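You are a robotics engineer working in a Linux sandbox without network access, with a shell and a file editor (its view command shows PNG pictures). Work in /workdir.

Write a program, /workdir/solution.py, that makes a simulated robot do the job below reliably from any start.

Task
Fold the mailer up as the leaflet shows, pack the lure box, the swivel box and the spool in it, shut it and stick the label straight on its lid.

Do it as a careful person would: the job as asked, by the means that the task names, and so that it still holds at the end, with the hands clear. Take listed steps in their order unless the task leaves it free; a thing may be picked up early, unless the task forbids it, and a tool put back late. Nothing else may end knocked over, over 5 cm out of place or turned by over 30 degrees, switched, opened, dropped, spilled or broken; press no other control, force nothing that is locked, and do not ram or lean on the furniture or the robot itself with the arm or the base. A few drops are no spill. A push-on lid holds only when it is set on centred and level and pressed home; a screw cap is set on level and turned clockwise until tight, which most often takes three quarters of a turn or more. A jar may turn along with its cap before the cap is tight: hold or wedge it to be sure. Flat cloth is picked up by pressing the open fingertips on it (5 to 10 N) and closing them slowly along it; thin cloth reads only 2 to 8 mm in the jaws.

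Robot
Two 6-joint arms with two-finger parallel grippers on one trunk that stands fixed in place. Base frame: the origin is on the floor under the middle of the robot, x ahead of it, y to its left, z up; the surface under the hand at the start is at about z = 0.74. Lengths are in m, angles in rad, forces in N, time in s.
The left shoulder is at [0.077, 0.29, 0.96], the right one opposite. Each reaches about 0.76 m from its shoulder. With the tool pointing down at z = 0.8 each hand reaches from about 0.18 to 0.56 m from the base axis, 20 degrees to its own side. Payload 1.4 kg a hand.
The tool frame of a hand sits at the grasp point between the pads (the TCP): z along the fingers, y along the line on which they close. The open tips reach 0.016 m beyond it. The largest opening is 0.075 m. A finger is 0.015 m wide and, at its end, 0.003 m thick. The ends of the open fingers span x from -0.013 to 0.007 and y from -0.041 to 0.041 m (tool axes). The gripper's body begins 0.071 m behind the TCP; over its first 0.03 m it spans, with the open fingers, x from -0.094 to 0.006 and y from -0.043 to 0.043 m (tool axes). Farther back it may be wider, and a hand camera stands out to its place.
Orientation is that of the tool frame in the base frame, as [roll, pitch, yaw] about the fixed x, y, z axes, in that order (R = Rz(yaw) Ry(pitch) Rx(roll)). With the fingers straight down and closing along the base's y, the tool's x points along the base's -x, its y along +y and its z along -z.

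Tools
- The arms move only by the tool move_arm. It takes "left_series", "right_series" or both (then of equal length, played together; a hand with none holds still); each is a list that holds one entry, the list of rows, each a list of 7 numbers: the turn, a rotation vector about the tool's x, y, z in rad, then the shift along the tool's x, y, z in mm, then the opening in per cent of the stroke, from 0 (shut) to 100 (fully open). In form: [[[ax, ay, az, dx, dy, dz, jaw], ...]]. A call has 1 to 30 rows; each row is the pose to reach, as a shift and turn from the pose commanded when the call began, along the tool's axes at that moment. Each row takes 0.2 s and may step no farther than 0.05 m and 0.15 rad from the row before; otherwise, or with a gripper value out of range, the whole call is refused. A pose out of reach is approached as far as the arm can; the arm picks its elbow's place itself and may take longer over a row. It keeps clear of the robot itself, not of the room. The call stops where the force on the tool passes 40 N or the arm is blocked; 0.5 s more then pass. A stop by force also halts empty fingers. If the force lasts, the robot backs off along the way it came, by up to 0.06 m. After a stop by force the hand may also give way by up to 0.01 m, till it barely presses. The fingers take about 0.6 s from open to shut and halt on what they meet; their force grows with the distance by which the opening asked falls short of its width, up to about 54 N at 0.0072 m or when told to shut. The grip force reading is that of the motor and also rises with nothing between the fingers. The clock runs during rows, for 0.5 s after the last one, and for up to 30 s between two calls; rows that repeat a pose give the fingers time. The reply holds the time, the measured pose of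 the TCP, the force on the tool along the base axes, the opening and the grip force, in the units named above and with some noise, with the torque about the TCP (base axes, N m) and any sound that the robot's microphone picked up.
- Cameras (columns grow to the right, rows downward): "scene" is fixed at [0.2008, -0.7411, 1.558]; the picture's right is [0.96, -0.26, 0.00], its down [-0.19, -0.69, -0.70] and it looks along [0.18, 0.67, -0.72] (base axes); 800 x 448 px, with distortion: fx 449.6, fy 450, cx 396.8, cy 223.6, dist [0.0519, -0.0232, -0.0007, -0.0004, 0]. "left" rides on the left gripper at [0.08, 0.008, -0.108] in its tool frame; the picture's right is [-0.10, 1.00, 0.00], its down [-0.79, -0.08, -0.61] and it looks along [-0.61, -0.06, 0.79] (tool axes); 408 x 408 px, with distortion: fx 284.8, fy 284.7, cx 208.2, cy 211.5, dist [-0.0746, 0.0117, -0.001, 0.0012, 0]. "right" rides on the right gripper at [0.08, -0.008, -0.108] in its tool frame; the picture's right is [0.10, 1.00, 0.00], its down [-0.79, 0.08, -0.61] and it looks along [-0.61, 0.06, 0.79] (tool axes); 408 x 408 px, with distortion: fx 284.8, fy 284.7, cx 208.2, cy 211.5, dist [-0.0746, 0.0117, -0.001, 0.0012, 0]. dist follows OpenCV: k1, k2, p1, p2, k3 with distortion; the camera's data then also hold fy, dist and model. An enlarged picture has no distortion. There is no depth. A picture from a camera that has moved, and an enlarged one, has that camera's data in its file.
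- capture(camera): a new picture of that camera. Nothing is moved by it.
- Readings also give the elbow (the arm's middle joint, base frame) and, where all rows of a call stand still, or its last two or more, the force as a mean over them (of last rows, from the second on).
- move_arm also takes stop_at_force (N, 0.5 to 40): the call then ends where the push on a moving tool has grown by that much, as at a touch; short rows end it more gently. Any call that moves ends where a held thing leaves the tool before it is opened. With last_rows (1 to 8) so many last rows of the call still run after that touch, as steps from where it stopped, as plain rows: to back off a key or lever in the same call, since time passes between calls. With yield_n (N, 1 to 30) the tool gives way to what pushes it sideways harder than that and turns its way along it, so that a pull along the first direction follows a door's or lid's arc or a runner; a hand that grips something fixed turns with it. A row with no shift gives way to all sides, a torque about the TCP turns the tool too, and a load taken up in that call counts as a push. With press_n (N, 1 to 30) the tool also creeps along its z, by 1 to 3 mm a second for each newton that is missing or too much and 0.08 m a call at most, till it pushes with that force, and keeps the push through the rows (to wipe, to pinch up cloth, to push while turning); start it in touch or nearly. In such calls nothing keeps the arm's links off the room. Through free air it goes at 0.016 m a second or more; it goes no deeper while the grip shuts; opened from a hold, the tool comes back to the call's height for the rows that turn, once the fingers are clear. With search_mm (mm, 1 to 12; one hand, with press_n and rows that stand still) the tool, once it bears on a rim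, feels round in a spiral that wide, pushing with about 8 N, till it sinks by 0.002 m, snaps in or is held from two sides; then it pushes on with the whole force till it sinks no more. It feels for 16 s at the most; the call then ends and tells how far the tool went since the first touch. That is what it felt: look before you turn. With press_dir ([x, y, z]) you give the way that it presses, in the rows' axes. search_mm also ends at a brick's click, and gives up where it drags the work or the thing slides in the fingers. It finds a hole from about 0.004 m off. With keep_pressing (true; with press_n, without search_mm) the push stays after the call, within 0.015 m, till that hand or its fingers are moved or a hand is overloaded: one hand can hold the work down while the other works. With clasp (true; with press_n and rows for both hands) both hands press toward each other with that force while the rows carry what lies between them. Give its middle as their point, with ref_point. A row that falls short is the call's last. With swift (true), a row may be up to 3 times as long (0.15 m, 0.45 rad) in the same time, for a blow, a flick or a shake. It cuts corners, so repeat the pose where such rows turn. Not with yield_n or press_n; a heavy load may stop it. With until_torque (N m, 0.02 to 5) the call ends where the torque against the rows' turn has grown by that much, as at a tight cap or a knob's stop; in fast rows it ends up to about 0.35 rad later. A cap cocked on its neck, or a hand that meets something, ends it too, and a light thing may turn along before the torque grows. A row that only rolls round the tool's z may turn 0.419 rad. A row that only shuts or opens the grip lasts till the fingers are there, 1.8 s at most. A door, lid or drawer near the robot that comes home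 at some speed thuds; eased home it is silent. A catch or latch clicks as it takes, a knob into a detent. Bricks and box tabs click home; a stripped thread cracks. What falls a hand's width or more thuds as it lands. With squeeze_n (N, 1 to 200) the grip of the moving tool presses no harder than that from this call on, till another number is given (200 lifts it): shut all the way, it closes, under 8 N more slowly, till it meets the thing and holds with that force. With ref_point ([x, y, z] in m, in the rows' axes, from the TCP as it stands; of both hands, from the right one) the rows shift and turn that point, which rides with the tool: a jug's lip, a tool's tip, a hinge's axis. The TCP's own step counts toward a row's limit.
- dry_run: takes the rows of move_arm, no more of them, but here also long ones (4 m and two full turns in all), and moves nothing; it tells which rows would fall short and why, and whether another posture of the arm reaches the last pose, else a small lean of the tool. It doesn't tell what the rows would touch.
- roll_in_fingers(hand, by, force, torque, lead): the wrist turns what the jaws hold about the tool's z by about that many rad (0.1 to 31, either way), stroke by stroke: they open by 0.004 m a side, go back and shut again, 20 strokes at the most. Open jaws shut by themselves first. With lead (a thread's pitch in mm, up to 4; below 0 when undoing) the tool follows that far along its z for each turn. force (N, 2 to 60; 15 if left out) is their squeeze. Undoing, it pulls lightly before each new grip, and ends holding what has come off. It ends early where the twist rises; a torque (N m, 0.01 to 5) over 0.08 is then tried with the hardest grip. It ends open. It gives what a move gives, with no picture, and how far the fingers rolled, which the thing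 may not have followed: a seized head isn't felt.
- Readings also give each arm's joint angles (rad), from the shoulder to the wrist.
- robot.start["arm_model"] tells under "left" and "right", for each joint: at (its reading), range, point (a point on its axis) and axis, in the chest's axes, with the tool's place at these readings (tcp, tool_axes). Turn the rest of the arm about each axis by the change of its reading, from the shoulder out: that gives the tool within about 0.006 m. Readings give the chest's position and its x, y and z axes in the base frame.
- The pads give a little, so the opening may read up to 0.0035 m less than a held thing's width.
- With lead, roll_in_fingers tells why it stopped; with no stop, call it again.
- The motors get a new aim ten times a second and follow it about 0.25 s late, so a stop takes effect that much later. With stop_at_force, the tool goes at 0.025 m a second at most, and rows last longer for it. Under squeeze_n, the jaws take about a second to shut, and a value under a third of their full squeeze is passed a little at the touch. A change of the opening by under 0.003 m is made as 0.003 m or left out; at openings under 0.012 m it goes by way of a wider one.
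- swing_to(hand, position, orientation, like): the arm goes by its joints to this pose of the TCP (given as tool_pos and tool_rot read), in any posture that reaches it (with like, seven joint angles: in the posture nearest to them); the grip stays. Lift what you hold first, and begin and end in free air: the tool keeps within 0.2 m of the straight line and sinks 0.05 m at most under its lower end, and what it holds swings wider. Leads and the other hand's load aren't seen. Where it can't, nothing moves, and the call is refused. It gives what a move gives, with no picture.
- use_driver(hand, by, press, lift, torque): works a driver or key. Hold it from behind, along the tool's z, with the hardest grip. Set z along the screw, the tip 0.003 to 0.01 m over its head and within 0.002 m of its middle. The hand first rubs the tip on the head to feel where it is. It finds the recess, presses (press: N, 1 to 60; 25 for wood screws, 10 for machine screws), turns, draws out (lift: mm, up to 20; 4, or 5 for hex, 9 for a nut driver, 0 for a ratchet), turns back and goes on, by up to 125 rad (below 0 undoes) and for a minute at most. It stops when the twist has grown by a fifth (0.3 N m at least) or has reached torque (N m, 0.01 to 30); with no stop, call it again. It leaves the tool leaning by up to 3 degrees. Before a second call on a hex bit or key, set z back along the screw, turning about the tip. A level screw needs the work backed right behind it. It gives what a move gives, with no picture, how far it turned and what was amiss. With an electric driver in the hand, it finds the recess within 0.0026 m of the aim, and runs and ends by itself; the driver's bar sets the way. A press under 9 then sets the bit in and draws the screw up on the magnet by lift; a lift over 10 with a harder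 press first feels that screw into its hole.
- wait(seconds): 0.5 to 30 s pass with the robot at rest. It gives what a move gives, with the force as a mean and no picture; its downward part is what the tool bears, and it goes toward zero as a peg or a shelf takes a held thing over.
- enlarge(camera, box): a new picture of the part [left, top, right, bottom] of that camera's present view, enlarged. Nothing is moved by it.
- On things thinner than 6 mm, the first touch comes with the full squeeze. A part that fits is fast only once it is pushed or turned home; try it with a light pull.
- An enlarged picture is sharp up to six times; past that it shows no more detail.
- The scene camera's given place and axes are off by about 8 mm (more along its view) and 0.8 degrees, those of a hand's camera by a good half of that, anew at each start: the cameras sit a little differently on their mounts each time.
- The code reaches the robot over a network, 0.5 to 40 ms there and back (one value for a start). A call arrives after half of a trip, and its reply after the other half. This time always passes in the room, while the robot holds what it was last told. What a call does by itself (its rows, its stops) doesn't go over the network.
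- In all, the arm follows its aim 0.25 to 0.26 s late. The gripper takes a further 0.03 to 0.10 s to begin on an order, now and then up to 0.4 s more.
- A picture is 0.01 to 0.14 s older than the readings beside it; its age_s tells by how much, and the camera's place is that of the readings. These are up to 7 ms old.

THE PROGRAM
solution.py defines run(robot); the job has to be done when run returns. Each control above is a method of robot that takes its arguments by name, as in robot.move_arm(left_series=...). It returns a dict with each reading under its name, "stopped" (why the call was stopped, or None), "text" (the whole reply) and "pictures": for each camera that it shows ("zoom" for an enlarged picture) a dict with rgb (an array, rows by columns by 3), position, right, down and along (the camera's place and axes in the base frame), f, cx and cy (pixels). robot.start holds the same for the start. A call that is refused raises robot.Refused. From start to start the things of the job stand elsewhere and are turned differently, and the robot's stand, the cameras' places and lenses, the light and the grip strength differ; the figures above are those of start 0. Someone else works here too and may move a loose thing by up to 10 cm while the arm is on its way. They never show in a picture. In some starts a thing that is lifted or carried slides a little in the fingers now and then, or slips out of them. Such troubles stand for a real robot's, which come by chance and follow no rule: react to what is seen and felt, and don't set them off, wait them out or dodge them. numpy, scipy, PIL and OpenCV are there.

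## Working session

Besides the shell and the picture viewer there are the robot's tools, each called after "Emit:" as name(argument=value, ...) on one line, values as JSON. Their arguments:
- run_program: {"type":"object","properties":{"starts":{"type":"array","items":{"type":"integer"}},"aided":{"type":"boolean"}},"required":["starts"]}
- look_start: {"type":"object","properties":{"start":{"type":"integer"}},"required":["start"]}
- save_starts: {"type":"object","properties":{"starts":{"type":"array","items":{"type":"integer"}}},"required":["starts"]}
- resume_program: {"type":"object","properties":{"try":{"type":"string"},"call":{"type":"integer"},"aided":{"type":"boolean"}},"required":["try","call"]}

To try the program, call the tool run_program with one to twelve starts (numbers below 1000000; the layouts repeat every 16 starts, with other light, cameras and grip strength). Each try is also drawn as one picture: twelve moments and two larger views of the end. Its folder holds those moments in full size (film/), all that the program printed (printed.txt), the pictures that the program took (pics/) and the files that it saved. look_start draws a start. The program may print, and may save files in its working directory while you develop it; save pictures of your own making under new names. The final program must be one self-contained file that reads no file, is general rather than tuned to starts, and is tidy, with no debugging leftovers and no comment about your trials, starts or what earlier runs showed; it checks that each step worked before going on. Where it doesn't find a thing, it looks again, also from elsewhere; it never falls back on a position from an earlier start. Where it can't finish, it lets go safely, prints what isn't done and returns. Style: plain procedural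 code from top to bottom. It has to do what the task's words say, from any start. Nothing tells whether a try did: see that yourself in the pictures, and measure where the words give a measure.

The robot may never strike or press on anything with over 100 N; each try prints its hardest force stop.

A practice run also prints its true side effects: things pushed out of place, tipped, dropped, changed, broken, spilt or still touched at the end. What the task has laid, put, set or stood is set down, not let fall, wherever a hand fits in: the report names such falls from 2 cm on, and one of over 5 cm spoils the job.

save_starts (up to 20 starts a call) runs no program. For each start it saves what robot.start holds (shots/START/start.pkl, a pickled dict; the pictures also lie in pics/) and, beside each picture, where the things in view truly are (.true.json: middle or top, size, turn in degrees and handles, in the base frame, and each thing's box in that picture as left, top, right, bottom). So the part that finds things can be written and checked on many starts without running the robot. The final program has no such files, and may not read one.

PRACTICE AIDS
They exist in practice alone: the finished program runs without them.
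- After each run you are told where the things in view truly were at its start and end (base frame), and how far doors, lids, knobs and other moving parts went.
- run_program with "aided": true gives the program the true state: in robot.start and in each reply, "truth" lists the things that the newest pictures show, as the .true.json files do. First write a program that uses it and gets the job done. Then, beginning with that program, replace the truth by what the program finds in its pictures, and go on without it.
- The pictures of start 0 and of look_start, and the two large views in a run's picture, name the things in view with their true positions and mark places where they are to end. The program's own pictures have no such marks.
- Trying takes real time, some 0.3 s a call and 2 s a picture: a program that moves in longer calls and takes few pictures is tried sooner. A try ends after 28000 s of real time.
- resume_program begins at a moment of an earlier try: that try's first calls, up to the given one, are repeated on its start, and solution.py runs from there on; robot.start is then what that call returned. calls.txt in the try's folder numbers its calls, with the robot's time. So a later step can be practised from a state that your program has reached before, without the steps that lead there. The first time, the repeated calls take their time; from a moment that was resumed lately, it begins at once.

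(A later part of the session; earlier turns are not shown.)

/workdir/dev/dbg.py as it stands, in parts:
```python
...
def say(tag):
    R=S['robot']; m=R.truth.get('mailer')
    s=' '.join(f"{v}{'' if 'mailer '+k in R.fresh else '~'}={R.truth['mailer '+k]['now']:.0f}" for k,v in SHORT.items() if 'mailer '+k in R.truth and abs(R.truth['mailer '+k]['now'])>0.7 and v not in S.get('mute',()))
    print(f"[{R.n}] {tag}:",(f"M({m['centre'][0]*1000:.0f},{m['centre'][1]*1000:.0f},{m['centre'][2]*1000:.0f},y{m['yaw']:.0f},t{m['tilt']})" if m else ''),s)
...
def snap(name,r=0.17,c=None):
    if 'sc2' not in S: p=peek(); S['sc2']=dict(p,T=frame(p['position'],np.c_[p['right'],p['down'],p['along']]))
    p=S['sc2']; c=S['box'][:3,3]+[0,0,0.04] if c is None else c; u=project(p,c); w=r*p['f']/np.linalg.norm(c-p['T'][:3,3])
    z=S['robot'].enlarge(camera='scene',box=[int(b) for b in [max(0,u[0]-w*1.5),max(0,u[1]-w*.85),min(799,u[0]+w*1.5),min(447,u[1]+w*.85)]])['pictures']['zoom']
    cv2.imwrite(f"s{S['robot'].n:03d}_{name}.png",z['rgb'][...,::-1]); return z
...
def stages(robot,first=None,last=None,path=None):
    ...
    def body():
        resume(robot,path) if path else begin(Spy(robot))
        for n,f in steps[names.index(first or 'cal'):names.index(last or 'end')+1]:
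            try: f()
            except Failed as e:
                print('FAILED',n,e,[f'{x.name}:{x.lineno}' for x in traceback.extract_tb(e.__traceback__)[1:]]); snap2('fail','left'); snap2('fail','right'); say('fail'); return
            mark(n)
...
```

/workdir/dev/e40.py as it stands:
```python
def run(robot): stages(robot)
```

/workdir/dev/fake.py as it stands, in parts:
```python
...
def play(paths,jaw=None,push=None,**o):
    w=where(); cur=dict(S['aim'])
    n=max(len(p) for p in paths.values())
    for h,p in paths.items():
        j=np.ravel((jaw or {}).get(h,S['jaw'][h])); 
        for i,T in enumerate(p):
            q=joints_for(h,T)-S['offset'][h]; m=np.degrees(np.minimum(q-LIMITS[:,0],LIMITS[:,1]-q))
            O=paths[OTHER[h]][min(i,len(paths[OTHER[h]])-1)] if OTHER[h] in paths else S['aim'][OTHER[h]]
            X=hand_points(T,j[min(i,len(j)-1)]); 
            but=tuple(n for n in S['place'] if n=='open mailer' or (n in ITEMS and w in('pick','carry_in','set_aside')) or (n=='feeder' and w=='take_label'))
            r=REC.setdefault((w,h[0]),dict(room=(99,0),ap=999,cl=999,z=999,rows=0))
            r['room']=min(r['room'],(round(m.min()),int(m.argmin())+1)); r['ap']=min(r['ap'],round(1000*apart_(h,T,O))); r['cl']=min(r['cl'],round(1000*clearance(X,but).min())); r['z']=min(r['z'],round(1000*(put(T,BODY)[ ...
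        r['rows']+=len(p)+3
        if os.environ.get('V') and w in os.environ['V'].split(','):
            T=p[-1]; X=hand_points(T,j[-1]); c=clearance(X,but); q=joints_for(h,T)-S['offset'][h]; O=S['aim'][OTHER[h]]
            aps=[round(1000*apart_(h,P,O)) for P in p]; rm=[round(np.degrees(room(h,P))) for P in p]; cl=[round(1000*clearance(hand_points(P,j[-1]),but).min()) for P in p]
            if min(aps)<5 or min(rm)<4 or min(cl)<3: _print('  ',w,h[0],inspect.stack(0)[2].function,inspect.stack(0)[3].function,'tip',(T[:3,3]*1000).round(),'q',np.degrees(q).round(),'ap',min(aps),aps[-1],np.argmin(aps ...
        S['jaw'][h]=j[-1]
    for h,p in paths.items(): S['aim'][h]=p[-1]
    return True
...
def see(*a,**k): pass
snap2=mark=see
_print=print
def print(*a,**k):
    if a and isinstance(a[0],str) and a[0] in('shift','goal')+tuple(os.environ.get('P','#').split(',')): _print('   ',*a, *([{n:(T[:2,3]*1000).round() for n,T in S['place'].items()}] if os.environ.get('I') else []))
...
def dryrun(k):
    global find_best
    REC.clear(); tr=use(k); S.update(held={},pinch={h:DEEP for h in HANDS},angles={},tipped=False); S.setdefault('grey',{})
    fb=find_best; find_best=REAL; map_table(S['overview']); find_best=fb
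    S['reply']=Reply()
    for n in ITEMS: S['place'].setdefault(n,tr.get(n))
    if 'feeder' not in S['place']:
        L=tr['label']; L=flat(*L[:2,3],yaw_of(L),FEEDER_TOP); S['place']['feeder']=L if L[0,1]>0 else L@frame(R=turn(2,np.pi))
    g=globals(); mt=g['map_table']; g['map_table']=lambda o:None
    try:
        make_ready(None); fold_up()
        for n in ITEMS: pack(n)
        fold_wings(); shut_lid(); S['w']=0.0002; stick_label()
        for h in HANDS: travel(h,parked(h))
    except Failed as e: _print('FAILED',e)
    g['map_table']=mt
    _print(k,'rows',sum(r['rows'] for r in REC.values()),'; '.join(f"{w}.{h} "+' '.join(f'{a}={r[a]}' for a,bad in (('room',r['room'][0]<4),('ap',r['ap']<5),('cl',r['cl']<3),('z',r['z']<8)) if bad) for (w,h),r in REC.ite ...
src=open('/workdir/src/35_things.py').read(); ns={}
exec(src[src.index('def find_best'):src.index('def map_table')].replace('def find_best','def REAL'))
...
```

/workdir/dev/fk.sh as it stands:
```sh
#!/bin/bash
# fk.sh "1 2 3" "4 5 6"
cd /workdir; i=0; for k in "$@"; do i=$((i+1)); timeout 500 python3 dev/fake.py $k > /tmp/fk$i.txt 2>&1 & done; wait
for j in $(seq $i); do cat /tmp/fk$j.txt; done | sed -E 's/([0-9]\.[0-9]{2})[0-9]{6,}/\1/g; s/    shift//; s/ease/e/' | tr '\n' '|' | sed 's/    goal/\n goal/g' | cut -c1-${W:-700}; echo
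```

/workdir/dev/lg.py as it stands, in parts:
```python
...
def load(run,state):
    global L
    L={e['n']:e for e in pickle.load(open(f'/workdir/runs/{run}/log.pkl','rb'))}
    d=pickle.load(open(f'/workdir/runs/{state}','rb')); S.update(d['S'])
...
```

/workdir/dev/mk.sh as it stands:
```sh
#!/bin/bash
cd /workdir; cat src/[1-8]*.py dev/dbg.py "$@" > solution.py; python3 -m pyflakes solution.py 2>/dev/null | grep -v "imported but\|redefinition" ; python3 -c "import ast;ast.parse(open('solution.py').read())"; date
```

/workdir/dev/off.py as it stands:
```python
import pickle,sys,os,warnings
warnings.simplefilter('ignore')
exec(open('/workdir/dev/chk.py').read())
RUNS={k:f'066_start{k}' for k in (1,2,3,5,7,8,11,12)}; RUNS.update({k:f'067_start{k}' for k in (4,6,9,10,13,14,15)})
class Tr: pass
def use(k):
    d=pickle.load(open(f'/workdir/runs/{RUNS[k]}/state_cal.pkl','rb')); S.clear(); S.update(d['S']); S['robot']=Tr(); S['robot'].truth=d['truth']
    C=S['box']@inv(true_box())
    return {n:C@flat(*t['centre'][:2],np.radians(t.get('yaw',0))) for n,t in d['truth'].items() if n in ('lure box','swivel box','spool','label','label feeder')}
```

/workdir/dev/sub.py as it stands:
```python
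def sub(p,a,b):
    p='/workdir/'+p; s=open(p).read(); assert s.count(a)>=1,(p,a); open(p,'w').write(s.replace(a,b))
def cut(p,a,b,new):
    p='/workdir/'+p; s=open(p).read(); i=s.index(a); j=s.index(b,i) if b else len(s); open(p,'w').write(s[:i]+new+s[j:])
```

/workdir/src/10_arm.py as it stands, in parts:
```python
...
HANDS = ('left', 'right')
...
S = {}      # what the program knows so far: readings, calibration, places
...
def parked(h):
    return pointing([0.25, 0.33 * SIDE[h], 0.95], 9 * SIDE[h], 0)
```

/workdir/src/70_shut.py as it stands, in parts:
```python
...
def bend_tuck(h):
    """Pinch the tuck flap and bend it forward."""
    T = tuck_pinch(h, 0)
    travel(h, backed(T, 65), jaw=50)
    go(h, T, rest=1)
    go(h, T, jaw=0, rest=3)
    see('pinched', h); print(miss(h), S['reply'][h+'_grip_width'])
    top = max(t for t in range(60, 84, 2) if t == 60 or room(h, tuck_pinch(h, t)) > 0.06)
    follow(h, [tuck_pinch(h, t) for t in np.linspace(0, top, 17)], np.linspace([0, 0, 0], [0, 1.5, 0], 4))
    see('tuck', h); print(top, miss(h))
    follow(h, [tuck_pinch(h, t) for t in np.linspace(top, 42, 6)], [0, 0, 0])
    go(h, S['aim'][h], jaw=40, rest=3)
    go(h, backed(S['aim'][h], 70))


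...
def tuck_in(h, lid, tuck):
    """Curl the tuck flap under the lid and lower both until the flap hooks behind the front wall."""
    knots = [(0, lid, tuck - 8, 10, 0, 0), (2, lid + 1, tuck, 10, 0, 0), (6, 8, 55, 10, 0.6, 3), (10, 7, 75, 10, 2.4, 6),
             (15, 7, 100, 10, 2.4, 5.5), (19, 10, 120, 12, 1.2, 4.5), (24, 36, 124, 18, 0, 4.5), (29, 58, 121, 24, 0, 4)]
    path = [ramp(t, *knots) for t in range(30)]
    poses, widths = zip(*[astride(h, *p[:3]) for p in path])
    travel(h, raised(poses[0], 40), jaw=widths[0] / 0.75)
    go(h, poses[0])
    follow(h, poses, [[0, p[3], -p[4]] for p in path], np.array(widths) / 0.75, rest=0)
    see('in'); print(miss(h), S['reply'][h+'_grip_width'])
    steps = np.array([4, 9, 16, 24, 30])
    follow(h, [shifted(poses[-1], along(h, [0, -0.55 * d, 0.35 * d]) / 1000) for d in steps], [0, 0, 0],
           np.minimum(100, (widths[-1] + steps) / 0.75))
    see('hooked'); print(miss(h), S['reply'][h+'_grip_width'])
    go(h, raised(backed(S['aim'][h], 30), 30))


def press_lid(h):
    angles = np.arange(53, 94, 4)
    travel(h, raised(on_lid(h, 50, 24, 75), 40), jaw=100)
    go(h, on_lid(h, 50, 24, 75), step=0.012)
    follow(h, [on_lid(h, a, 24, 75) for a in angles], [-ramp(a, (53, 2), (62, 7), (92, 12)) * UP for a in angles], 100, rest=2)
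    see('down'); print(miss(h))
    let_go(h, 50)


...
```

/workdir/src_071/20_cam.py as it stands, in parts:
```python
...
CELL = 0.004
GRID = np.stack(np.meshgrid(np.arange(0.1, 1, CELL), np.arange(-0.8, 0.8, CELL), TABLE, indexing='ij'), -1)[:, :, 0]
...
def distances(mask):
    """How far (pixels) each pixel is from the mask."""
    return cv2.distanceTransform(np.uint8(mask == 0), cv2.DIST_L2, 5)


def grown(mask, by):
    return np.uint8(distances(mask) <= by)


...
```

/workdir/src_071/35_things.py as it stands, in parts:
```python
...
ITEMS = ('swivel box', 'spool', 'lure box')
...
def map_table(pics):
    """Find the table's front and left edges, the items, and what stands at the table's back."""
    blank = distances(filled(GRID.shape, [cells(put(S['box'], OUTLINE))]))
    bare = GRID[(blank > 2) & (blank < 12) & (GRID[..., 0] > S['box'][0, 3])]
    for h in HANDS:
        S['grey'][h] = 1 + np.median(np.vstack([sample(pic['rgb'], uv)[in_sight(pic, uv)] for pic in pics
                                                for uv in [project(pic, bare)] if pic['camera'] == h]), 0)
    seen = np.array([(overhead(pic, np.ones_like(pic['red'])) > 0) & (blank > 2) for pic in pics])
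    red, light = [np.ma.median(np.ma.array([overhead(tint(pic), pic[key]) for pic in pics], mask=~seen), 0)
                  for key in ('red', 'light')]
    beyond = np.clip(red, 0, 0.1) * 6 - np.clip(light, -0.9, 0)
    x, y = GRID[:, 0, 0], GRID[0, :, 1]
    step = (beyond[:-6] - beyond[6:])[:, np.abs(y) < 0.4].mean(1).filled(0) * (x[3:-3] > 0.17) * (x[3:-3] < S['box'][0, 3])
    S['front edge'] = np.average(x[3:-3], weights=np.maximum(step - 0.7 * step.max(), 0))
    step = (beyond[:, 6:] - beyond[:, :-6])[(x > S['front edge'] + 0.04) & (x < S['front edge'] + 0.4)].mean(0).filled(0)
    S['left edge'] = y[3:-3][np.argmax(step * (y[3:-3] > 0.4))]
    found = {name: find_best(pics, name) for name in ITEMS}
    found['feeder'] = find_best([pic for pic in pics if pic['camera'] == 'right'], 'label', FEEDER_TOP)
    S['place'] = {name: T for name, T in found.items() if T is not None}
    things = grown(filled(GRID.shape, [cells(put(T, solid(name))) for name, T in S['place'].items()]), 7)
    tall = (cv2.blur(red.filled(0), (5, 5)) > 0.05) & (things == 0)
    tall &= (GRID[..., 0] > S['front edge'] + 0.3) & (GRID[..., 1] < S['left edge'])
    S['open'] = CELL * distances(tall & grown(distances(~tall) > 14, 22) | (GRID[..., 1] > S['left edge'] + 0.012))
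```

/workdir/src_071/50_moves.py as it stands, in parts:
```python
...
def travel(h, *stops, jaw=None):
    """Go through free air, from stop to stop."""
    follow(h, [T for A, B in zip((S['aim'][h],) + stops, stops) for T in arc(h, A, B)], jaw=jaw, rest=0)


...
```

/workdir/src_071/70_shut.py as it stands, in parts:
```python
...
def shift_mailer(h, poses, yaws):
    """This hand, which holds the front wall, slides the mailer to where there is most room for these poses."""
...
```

View /tmp/m.png

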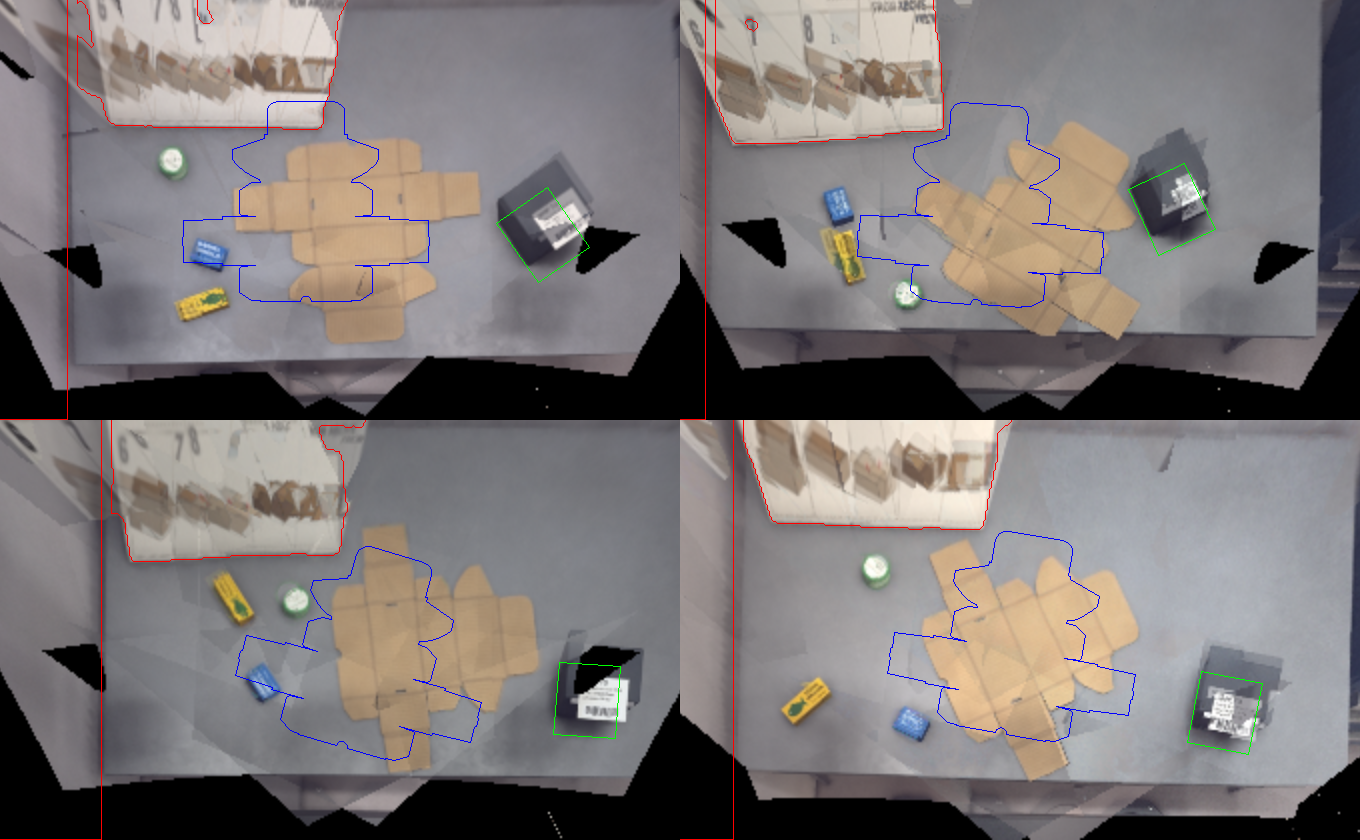

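```bash
cd /workdir && cat > /tmp/ed.py <<'E'
exec(open('/workdir/dev/sub.py').read())
cut('src/35_things.py',"    S['open'] = ",None,"""    barred = tall & grown(distances(~tall) > 14, 22) | (GRID[..., 1] > S['left edge'] + 0.012)
    S['open'] = CELL * (distances(barred) - distances(barred == 0))
""")
E
python3 /tmp/ed.py; W=420 dev/fk.sh "1 2 3 4 5 6 7" "8 9 10 11 12 13 14 15"
```

```text
 goal [402. -37.] -106.0 0.22 0.46| left [402. -37.] -106.00 e 29 29| right [396. -37.] -106.00 e 24 30| left [402. -37.] -106.00 e 38 38| left [402. -37.] -106.00 e 29 29| right [401. -37.] -100.0 e -19 38| right [414. -45.] -84.0 e -4 16|1 rows 3468 pick.l cl=-50; take_label.r cl=-66; stick_label.r cl=-14|
 goal [452.  95.] -92.0 0.37 0.56| left [454.8  75.5] -89.83 e 28 28| right [448.8  59.5] -89.83 e 20 27| left [442.8  75.5] -89.83 e 10 27| left [442.8  75.5] -89.83 e 45 45| right [445.  76.] -84.0 e 7 29| right [476.  33.] -59.99 e -10 23|2 rows 3333 |
 goal [414.  60.] -100.0 0.32 0.56| left [414.  60.] -100.0 e 35 35| right [414.  52.] -98.0 e 18 31| left [414.  52.] -96.00 e 24 28| left [414.  52.] -98.0 e 61 61| right [414.  52.] -84.0 e -17 34| right [452.   9.] -64.0 e -17 23|3 rows 3669 |
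 goal [458.  68.] -94.0 0.26 0.62| left [458.  68.] -94.0 e 48 48| right [458.  68.] -94.0 e 43 43| left [458.  68.] -94.0 e 27 27| left [458.  68.] -94.0 e 23 23| right [458.  68.] -86.0 e -27 33| right [464.  49.] -52.0 e -5 23|4 rows 3330 take_label.r cl=-6|
 goal [438. -37.] -100.0 0.21 0.47| left [438. -37.] -100.00 e 39 39| right [438. -37.] -100.00 e 36 36| left [438. -37.] -100.00 e 47 47| left [438. -37.] -102.00 e 26 31| right [438. -37.] -98.00 e 19 40| right [439. -37.] -70.0 e -31 19|5 rows 3348 pick.l cl=-43; push_blank.l ap=-66; push_blank.r ap=-73|
 goal [463.  60.] -92.0 0.27 0.60| left [463.  60.] -92.0 e 44 44| right [463.  52.] -92.0 e 26 33| left [463.  52.] -92.0 e 36 36| left [463.  52.] -92.0 e 57 57| right [463.  52.] -86.0 e -9 41| right [470.  33.] -70.0 e 12 20|6 rows 3342 take_label.r cl=-61; stick_label.r cl=-13|
 goal [432.  -2.] -102.0 0.21 0.52| left [407.  25.] -110.0 e 10 19| right [395.   1.] -106.0 e -32 34| left [389.   6.] -92.0 e -11 24| left [389.   9.] -102.0 e 10 23| right [389.   6.] -96.00 e 6 30| right [445. -26.] -68.0 e -18 21|7 rows 3506 push_blank.l ap=-32; push_blank.r ap=-32|
 goal [420.  33.] -96.00 0.26 0.53| left [414.  36.] -98.0 e 19 27| right [413.  25.] -92.0 e 8 34| left [413.  25.] -90.0 e 21 28| left [413.  25.] -92.0 e 36 36| right [413.  25.] -90.0 e 25 33| right [451. -10.] -64.0 e -14 22|8 rows 3379 |
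 goal [470.  60.] -92.0 0.30 0.62| left [470.  60.] -91.99 e 47 47| right [470.  60.] -91.99 e 34 34| left [470.  60.] -91.99 e 45 45| left [470.  60.] -91.99 e 25 25| right [470.  60.] -86.0 e -9 41| right [476.  41.] -56.0 e 0 21|9 rows 3314 |
 goal [458. -37.] -96.00 0.26 0.48| left [458. -37.] -96.00 e 47 47| right [458. -37.] -96.00 e 29 29| left [458. -37.] -96.00 e 48 48| left [458. -37.] -96.00 e 26 26| right [458. -37.] -96.00 e 43 43| right [457. -29.] -59.99 e -34 28|10 rows 3293 lift_front_edge.l ap=0; take_label.r cl=-46; stick_label.r cl=2|
 goal [476.  68.] -92.0 0.32 0.57| left [476.  68.] -92.0 e 19 19| right [476.  68.] -92.0 e 24 24| left [476.  68.] -92.0 e 28 28| left [476.  68.] -92.0 e 23 23| right [476.  68.] -86.0 e -32 31| right [483.  44.] -62.0 e 6 19|11 rows 3513 |
 goal [451.  84.] -94.0 0.27 0.61| left [419. 106.] -108.0 e 10 18| right [413.  76.] -98.0 e -37 27| left [389.  95.] -86.0 e -8 27| left [383. 111.] -86.0 e 15 23| right [388.  92.] -78.0 e -9 32| right [452.  52.] -58.00 e -40 22|12 rows 3499 view.l room=(2, 4)|
 goal [432.  17.] -100.0 0.21 0.55| left [432.  17.] -100.00 e 37 37| right [432.  17.] -100.00 e 43 43| left [432.  17.] -100.00 e 40 40| left [432.  17.] -100.00 e 23 23| right [432.  14.] -92.0 e -27 44| right [445. -10.] -74.0 e 0 19|13 rows 3223 take_label.r cl=-100; stick_label.r cl=-54|
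 goal [420. -37.] -104.0 0.26 0.45| left [420. -37.] -104.00 e 34 34| right [414. -45.] -104.00 e 28 39| left [420. -37.] -104.00 e 38 38| left [420. -37.] -104.00 e 41 41| right [420. -37.] -98.0 e -22 41| right [420. -37.] -82.0 e -37 18|14 rows 3445 |
 goal [445. -29.] -98.0 0.20 0.50| left [445. -29.] -97.99 e 58 58| right [445. -29.] -97.99 e 29 29| left [445. -29.] -97.99 e 45 45| left [445. -29.] -97.99 e 50 50| right [445. -29.] -96.00 e 21 41| right [445. -26.] -70.0 e -35 23|15 rows 3181 take_label.r cl=-107; stick_label.r cl=-57|
```

```bash
cd /workdir && V=pick,view W=1500 dev/fk.sh "1" "5" | sed 's/|  *left[^|]*//g; s/|  *right[^|]*//g' | tr '|' '\n'
```

```text
 goal [402. -37.] -106.0 0.22 0.46
   pick l travel pick tip [375. 130. 825.] q [ 38.  18. 118.  32. 122.  66.] ap 213 213 16 17 room 22 52 cl -50 89 [219.  61. 892.]
1 rows 3468 pick.l cl=-50; take_label.r cl=-66; stick_label.r cl=-14

 goal [438. -37.] -100.0 0.21 0.47
   pick l travel pick tip [550. 122. 825.] q [ 25.  42.  81.  26. 110.  34.] ap 218 218 23 24 room 22 56 cl -43 103 [601.  86. 946.]
5 rows 3348 pick.l cl=-43; push_blank.l ap=-66; push_blank.r ap=-73
```

```bash
cd /workdir && sed -i "s/(X\[c.argmin()\]\*1000).round())/(lambda Y:(Y[clearance(Y,but).argmin()]*1000).round())(hand_points(p[int(np.argmin(cl))],j[-1])),'from',(cur[h][:3,3]*1000).round())/" dev/fake.py; V=pick,view W=1500 dev/fk.sh "1" "5" | sed 's/|  *left[^|]*//g; s/|  *right[^|]*//g' | tr '|' '\n'; python3 - <<'E'
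import pickle
d=pickle.load(open('/workdir/runs/071_start1/state_cal.pkl','rb'))
print([ (k,v) for k,v in d['truth'].items() if not k.startswith('mailer')])
E
```

```text
 goal [402. -37.] -106.0 0.22 0.46
   pick l travel pick tip [375. 130. 825.] q [ 38.  18. 118.  32. 122.  66.] ap 213 213 16 17 room 22 52 cl -50 89 [ 343.  522. 1000.] from [275. 440. 925.]
1 rows 3468 pick.l cl=-50; take_label.r cl=-66; stick_label.r cl=-14

 goal [438. -37.] -100.0 0.21 0.47
   pick l travel pick tip [550. 122. 825.] q [ 25.  42.  81.  26. 110.  34.] ap 218 218 23 24 room 22 56 cl -43 103 [ 332.  531. 1002.] from [257. 437. 930.]
5 rows 3348 pick.l cl=-43; push_blank.l ap=-66; push_blank.r ap=-73


[('lure box', {'name': 'lure box', 'centre': [0.569, 0.213, 0.748], 'size': [0.095, 0.036, 0.017], 'yaw': 32.0, 'tilt': 0, 'foot_top_z': [0.74, 0.757]}), ('swivel box', {'name': 'swivel box', 'centre': [0.404, 0.155, 0.748], 'size': [0.06, 0.042, 0.016], 'yaw': 34.0, 'tilt': 0, 'foot_top_z': [0.74, 0.756]}), ('spool', {'name': 'spool', 'centre': [0.563, 0.09, 0.748], 'size': [0.054, 0.054, 0.017], 'yaw': -62.0, 'tilt': 0, 'foot_top_z': [0.74, 0.757]}), ('label', {'name': 'label', 'centre': [0.341, -0.488, 0.815], 'size': [0.076, 0.066, 0.0], 'yaw': -94.0, 'tilt': 0, 'foot_top_z': [0.815, 0.816]}), ('label feeder', {'name': 'label feeder', 'centre': [0.391, -0.492, 0.777], 'size': [0.12, 0.118, 0.075], 'yaw': -94.0, 'tilt': 0, 'foot_top_z': [0.74, 0.815]})]
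```

```bash
cd /workdir && for d in runs/071_start*; do echo $d $(head -c 60 $d/printed.txt) $(tail -1 $d/calls.txt | cut -c1-40) $(stat -c %y $d/solution.py | cut -c12-19) $(stat -c %y $d/state_cal.pkl | cut -c12-19) $(stat -c %y $d/log.pkl | cut -c12-19); done; dev/mk.sh dev/e40.py
```

```text
runs/071_start0 1674 s; == T 397 799 | FAILED shut the lid is not shut ['shu 411 821.3 s capture 01:08:08 01:10:10 01:36:03
runs/071_start1 902 s; == H1 220 417 | FAILED fold an ear does not stay fold 257 489.1 s capture 01:07:06 01:09:19 01:22:09
runs/071_start12 388 s; == cleared 102 183 | FAILED ready the blank did not s 167 293.3 s capture 01:08:08 01:09:59 01:14:37
runs/071_start13 878 s; == H2 231 435 | FAILED fold a move was cut short ['fo 242 457.5 s capture 01:07:10 01:09:32 01:21:49
runs/071_start2 279 s; == cleared 60 106 | FAILED ready the blank did not sl 125 214.5 s capture 01:08:12 01:09:51 01:12:52
runs/071_start3 141 s; == cal 51 80 | FAILED ready a move was cut short ['re 62 101.5 s capture 01:08:16 01:10:08 01:10:38
runs/071_start6 391 s; == ready 145 249 | FAILED fold a move was cut short [ 151 256.6 s capture 01:07:14 01:09:31 01:13:46
runs/071_start7 425 s; == cleared 96 169 | FAILED ready the blank did not sl 163 292.6 s capture 01:07:20 01:09:35 01:14:26
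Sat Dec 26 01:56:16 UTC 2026
```

```bash
cd /workdir
python3 - <<'E'
exec(open('/workdir/dev/sub.py').read())
sub('src/70_shut.py',"see('tuck', h);","see('tuck', h); snap('tuck');")
sub('src/70_shut.py',"see('in');","see('in'); snap('in');")
sub('src/70_shut.py',"see('down');","see('down'); snap('down');")
sub('dev/dbg.py',"snap2('fail','left');","snap('fail'); snap2('fail','left');")
sub('dev/dbg.py',"        for h in HANDS: travel(h,parked(h))\n","        for h in HANDS: travel(h,parked(h))\n        snap('end'); say('end'); print({k:(v['centre'],v.get('yaw'),v.get('tilt')) for k,v in S['robot'].truth.items() if k in ITEMS+('label','mailer')})\n")
sub('dev/fake.py',"snap2=mark=see","snap2=snap=mark=see")
E
dev/mk.sh dev/e40.py
```

```text
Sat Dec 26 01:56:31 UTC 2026
```

Emit:
run_program(starts=[0,1,2,3,5,6,7,8,10,12,13,14], aided=true)

```text
start 0: the program ran to its end; ended at 172 s after 99 calls; force stops 0; side effects: tackle mailer back is still touched; picture: runs/072_start0/film.png
truly, at the start (base frame, m): mailer middle [0.403, -0.021, 0.741], turned -100.0 degrees; lure box middle [0.64, 0.154, 0.748], turned 14.0 degrees; mailer inside top [0.407, -0.022, 0.743], turned -100.0 degrees; swivel box middle [0.357, 0.381, 0.748], turned -87.0 degrees; spool middle [0.608, 0.283, 0.748], turned -90.0 degrees; label middle [0.443, -0.424, 0.815], turned -69.0 degrees; mailer left front ear middle [0.34, 0.102, 0.741], turned to -0.0 degrees (shut 90.0, open 0.0); mailer right front ear middle [0.303, -0.116, 0.741], turned to -0.0 degrees (shut 90.0, open 0.0); mailer front wall middle [0.32, -0.007, 0.741], turned to -0.0 degrees (shut 90.0, open 0.0); mailer left outer wall middle [0.425, 0.107, 0.741], turned to -0.0 degrees (shut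 90.0, open 0.0); mailer left wall top middle [0.432, 0.147, 0.741], turned to 0.0 degrees (shut 90.0, open 0.0); mailer left inner wall middle [0.438, 0.185, 0.741], turned to 0.0 degrees (shut 90.0, open 0.0); mailer right outer wall middle [0.381, -0.149, 0.741], turned to -0.0 degrees (shut 90.0, open 0.0); mailer right wall top middle [0.374, -0.188, 0.741], turned to 0.0 degrees (shut 90.0, open 0.0); mailer right inner wall middle [0.368, -0.227, 0.741], turned to 0.0 degrees (shut 90.0, open 0.0); mailer left back ear middle [0.503, 0.074, 0.741], turned to 0.0 degrees (shut 90.0, open 0.0)
truly, at the end (base frame, m): mailer middle [0.439, 0.071, 0.742], turned -98.0 degrees; lure box middle [0.461, 0.42, 0.748], turned 42.0 degrees; mailer inside top [0.443, 0.07, 0.743], turned -98.0 degrees; swivel box middle [0.357, 0.381, 0.748], turned -87.0 degrees; spool middle [0.589, 0.407, 0.748], turned -135.0 degrees; label middle [0.443, -0.424, 0.815], turned -69.0 degrees; mailer back wall middle [0.522, 0.059, 0.741], turned to -0.0 degrees (shut 90.0, open 0.0); mailer right back ear middle [0.505, -0.051, 0.742], turned to 0.7 degrees (shut 90.0, open 0.0); mailer lid middle [0.604, 0.047, 0.742], turned to 0.1 degrees (shut 90.0, open 0.0); mailer right lid wing middle [0.587, -0.06, 0.742], turned to 0.2 degrees (shut 90.0, open 0.0); mailer right outer wall middle [0.42, -0.058, 0.742], turned to 0.0 degrees (shut 90.0, open 0.0); mailer right wall top middle [0.414, -0.097, 0.742], turned to 0.0 degrees (shut 90.0, open 0.0); mailer tuck flap middle [0.682, 0.035, 0.742], turned to 0.0 degrees (shut 90.0, open 0.0); mailer left back ear middle [0.537, 0.169, 0.742], turned to 0.0 degrees (shut 90.0, open 0.0); mailer left lid wing middle [0.618, 0.154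, 0.742], turned to 0.0 degrees (shut 90.0, open 0.0); mailer right inner wall middle [0.409, -0.136, 0.742], turned to 0.0 degrees (shut 90.0, open 0.0)
truly, parts that move: mailer left front ear turns from 90 (shut) to 0 (open) degrees: -0 at the start, -0 to 1.6 on the way, 1.4 at the end; mailer right front ear turns from 90 (shut) to 0 (open) degrees: -0 at the start, -0 to 0.1 on the way, 0.1 at the end; mailer front wall turns from 90 (shut) to 0 (open) degrees: -0 at the start, -0 to 0.1 on the way, 0.1 at the end; mailer left outer wall turns from 90 (shut) to 0 (open) degrees: -0 at the start, -0 to -0 on the way, 0 at the end; mailer left wall top turns from 90 (shut) to 0 (open) degrees: 0 at the start, 0 to 0.1 on the way, 0.1 at the end; mailer left inner wall turns from 90 (shut) to 0 (open) degrees: 0 at the start, 0 to 0 on the way, 0 at the end; mailer right outer wall turns from 90 (shut) to 0 (open) degrees: -0 at the start, -0 to -0 on the way, 0 at the end; mailer right wall top turns from 90 (shut) to 0 (open) degrees: 0 at the start, 0 to 0 on the way, 0 at the end
285 s; == slid 89 164 | FAILED fold a move was cut short ['fold_up:1528', 'tip_up_front:1356', 'hold:915', 'go:893', 'need:889']

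start 1: the program ran to its end; ended at 545 s after 293 calls; force stops 1, the hardest at 40 N; side effects: none; picture: runs/072_start1/film.png
truly, at the start (base frame, m): mailer middle [0.478, -0.111, 0.741], turned -173.0 degrees; lure box middle [0.569, 0.213, 0.748], turned 32.0 degrees; mailer inside top [0.479, -0.115, 0.743], turned -173.0 degrees; swivel box middle [0.404, 0.155, 0.748], turned 34.0 degrees; spool middle [0.563, 0.09, 0.748], turned -62.0 degrees; label middle [0.341, -0.488, 0.815], turned -94.0 degrees; mailer right back ear middle [0.378, -0.205, 0.741], turned to 0.0 degrees (shut 90.0, open 0.0); mailer right wall top middle [0.31, -0.13, 0.741], turned to 0.0 degrees (shut 90.0, open 0.0); mailer right outer wall middle [0.349, -0.126, 0.741], turned to -0.0 degrees (shut 90.0, open 0.0); mailer right lid wing middle [0.39, -0.287, 0.741], turned to 0.0 degrees (shut 90.0, open 0.0); mailer right inner wall middle [0.271, -0.135, 0.741], turned to 0.0 degrees (shut 90.0, open 0.0); mailer right front ear middle [0.359, -0.042, 0.741], turned to -0.0 degrees (shut 90.0, open 0.0); mailer back wall middle [0.488, -0.194, 0.741], turned to -0.0 degrees (shut 90.0, open 0.0); mailer lid middle [0.497, -0.276, 0.741], turned to -0.0 degrees (shut 90.0, open 0.0); mailer front wall middle [0.469, -0.028, 0.741], turned to -0.0 degrees (shut 90.0, open 0.0); mailer tuck flap middle [0.507, -0.354, 0.741], turned to -0.0 degrees (shut 90.0, open 0.0)
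truly, at the end (base frame, m): mailer middle [0.404, -0.038, 0.741], turned -104.0 degrees; lure box middle [0.394, 0.362, 0.748], turned 12.0 degrees; mailer inside top [0.408, -0.039, 0.743], turned -104.0 degrees; swivel box middle [0.384, 0.242, 0.748], turned -10.0 degrees; spool middle [0.521, 0.304, 0.748], turned -23.0 degrees; label middle [0.341, -0.488, 0.815], turned -94.0 degrees; mailer right lid wing middle [0.415, -0.151, 0.859], turned to 18.0 degrees (shut 90.0, open 0.0); mailer left front ear middle [0.401, 0.056, 0.776], turned to 89.4 degrees (shut 90.0, open 0.0); mailer left outer wall middle [0.427, 0.052, 0.778], turned to 89.7 degrees (shut 90.0, open 0.0); mailer right wall top middle [0.382, -0.126, 0.815], turned to 81.1 degrees (shut 90.0, open 0.0); mailer left inner wall middle [0.425, 0.046, 0.78], turned to 98.0 degrees (shut 90.0, open 0.0); mailer left wall top middle [0.426, 0.049, 0.815], turned to 81.4 degrees (shut 90.0, open 0.0); mailer left back ear middle [0.452, 0.043, 0.776], turned to 89.4 degrees (shut 90.0, open 0.0); mailer right outer wall middle [0.382, -0.129, 0.778], turned to 89.7 degrees (shut 90.0, open 0.0); mailer right inner wall middle [0.383, -0.122, 0.78], turned to 98.3 degrees (shut 90.0, open 0.0); mailer left lid wing middle [0.476, 0.056, 0.859], turned to 0.1 degrees (shut 90.0, open 0.0)
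truly, parts that move: mailer right back ear turns from 90 (shut) to 0 (open) degrees: 0 at the start, 0 to 124.4 on the way, 89.4 at the end; mailer right wall top turns from 90 (shut) to 0 (open) degrees: 0 at the start, -0.1 to 90.4 on the way, 81.1 at the end; mailer right outer wall turns from 90 (shut) to 0 (open) degrees: -0 at the start, -0 to 90 on the way, 89.7 at the end; mailer right lid wing turns from 90 (shut) to 0 (open) degrees: 0 at the start, 0 to 40 on the way, 18 at the end; mailer right inner wall turns from 90 (shut) to 0 (open) degrees: 0 at the start, 0 to 110.6 on the way, 98.3 at the end; mailer right front ear turns from 90 (shut) to 0 (open) degrees: -0 at the start, -0 to 166.7 on the way, 89.4 at the end; mailer back wall turns from 90 (shut) to 0 (open) degrees: -0 at the start, -0 to 91 on the way, 90.8 at the end; mailer lid turns from 90 (shut) to 0 (open) degrees: -0 at the start, -0.6 to 0.4 on the way, -0.6 at the end
1079 s; == fold 244 482 | FAILED pack a move was cut short ['packing:1967', 'pack:1603', 'pick:1056', 'go:893', 'need:889']

start 2: the program ran to its end; ended at 148 s after 88 calls; force stops 0; side effects: tackle mailer back is still touched; picture: runs/072_start2/film.png
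truly, at the start (base frame, m): mailer middle [0.468, -0.023, 0.741], turned -80.0 degrees; lure box middle [0.467, 0.388, 0.748], turned -25.0 degrees; mailer inside top [0.472, -0.023, 0.743], turned -80.0 degrees; swivel box middle [0.696, 0.338, 0.748], turned -46.0 degrees; spool middle [0.581, 0.271, 0.748], turned 166.0 degrees; label middle [0.647, -0.343, 0.815], turned -63.0 degrees; mailer left inner wall middle [0.432, 0.182, 0.741], turned to 0.0 degrees (shut 90.0, open 0.0); mailer front wall middle [0.386, -0.038, 0.741], turned to -0.0 degrees (shut 90.0, open 0.0); mailer left wall top middle [0.439, 0.144, 0.741], turned to 0.0 degrees (shut 90.0, open 0.0); mailer left front ear middle [0.368, 0.072, 0.741], turned to -0.0 degrees (shut 90.0, open 0.0); mailer right front ear middle [0.406, -0.147, 0.741], turned to -0.0 degrees (shut 90.0, open 0.0); mailer left outer wall middle [0.446, 0.105, 0.741], turned to -0.0 degrees (shut 90.0, open 0.0); mailer left back ear middle [0.53, 0.1, 0.741], turned to 0.0 degrees (shut 90.0, open 0.0); mailer right outer wall middle [0.49, -0.151, 0.741], turned to -0.0 degrees (shut 90.0, open 0.0); mailer right wall top middle [0.497, -0.191, 0.741], turned to 0.0 degrees (shut 90.0, open 0.0); mailer back wall middle [0.551, -0.009, 0.741], turned to -0.0 degrees (shut 90.0, open 0.0)
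truly, at the end (base frame, m): mailer middle [0.455, 0.09, 0.742], turned -95.0 degrees; lure box middle [0.467, 0.388, 0.748], turned -25.0 degrees; mailer inside top [0.459, 0.09, 0.743], turned -95.0 degrees; swivel box middle [0.696, 0.338, 0.748], turned -46.0 degrees; spool middle [0.588, 0.452, 0.748], turned 110.0 degrees; label middle [0.647, -0.343, 0.815], turned -63.0 degrees; mailer right back ear middle [0.527, -0.027, 0.742], turned to 1.3 degrees (shut 90.0, open 0.0); mailer back wall middle [0.539, 0.083, 0.741], turned to -0.0 degrees (shut 90.0, open 0.0); mailer right lid wing middle [0.61, -0.032, 0.742], turned to 0.3 degrees (shut 90.0, open 0.0); mailer lid middle [0.621, 0.076, 0.742], turned to 0.1 degrees (shut 90.0, open 0.0); mailer right outer wall middle [0.444, -0.039, 0.742], turned to 0.0 degrees (shut 90.0, open 0.0); mailer right wall top middle [0.44, -0.079, 0.742], turned to 0.0 degrees (shut 90.0, open 0.0); mailer tuck flap middle [0.699, 0.069, 0.742], turned to 0.0 degrees (shut 90.0, open 0.0); mailer left back ear middle [0.546, 0.193, 0.742], turned to 0.5 degrees (shut 90.0, open 0.0); mailer left lid wing middle [0.628, 0.184, 0.742], turned to 0.2 degrees (shut 90.0, open 0.0); mailer right inner wall middle [0.437, -0.118, 0.742], turned to -0.0 degrees (shut 90.0, open 0.0)
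truly, parts that move: mailer left inner wall turns from 90 (shut) to 0 (open) degrees: 0 at the start, 0 to 0.1 on the way, 0.1 at the end; mailer front wall turns from 90 (shut) to 0 (open) degrees: -0 at the start, -0 to -0 on the way, 0 at the end; mailer left wall top turns from 90 (shut) to 0 (open) degrees: 0 at the start, 0 to 0.1 on the way, 0.1 at the end; mailer left front ear turns from 90 (shut) to 0 (open) degrees: -0 at the start, -0 to 1.1 on the way, 1.1 at the end; mailer right front ear turns from 90 (shut) to 0 (open) degrees: -0 at the start, -0 to 0.2 on the way, 0.1 at the end; mailer left outer wall turns from 90 (shut) to 0 (open) degrees: -0 at the start, -0 to 0.2 on the way, 0.2 at the end; mailer left back ear turns from 90 (shut) to 0 (open) degrees: 0 at the start, 0 to 0.5 on the way, 0.5 at the end; mailer right outer wall turns from 90 (shut) to 0 (open) degrees: -0 at the start, -0 to -0 on the way, 0 at the end
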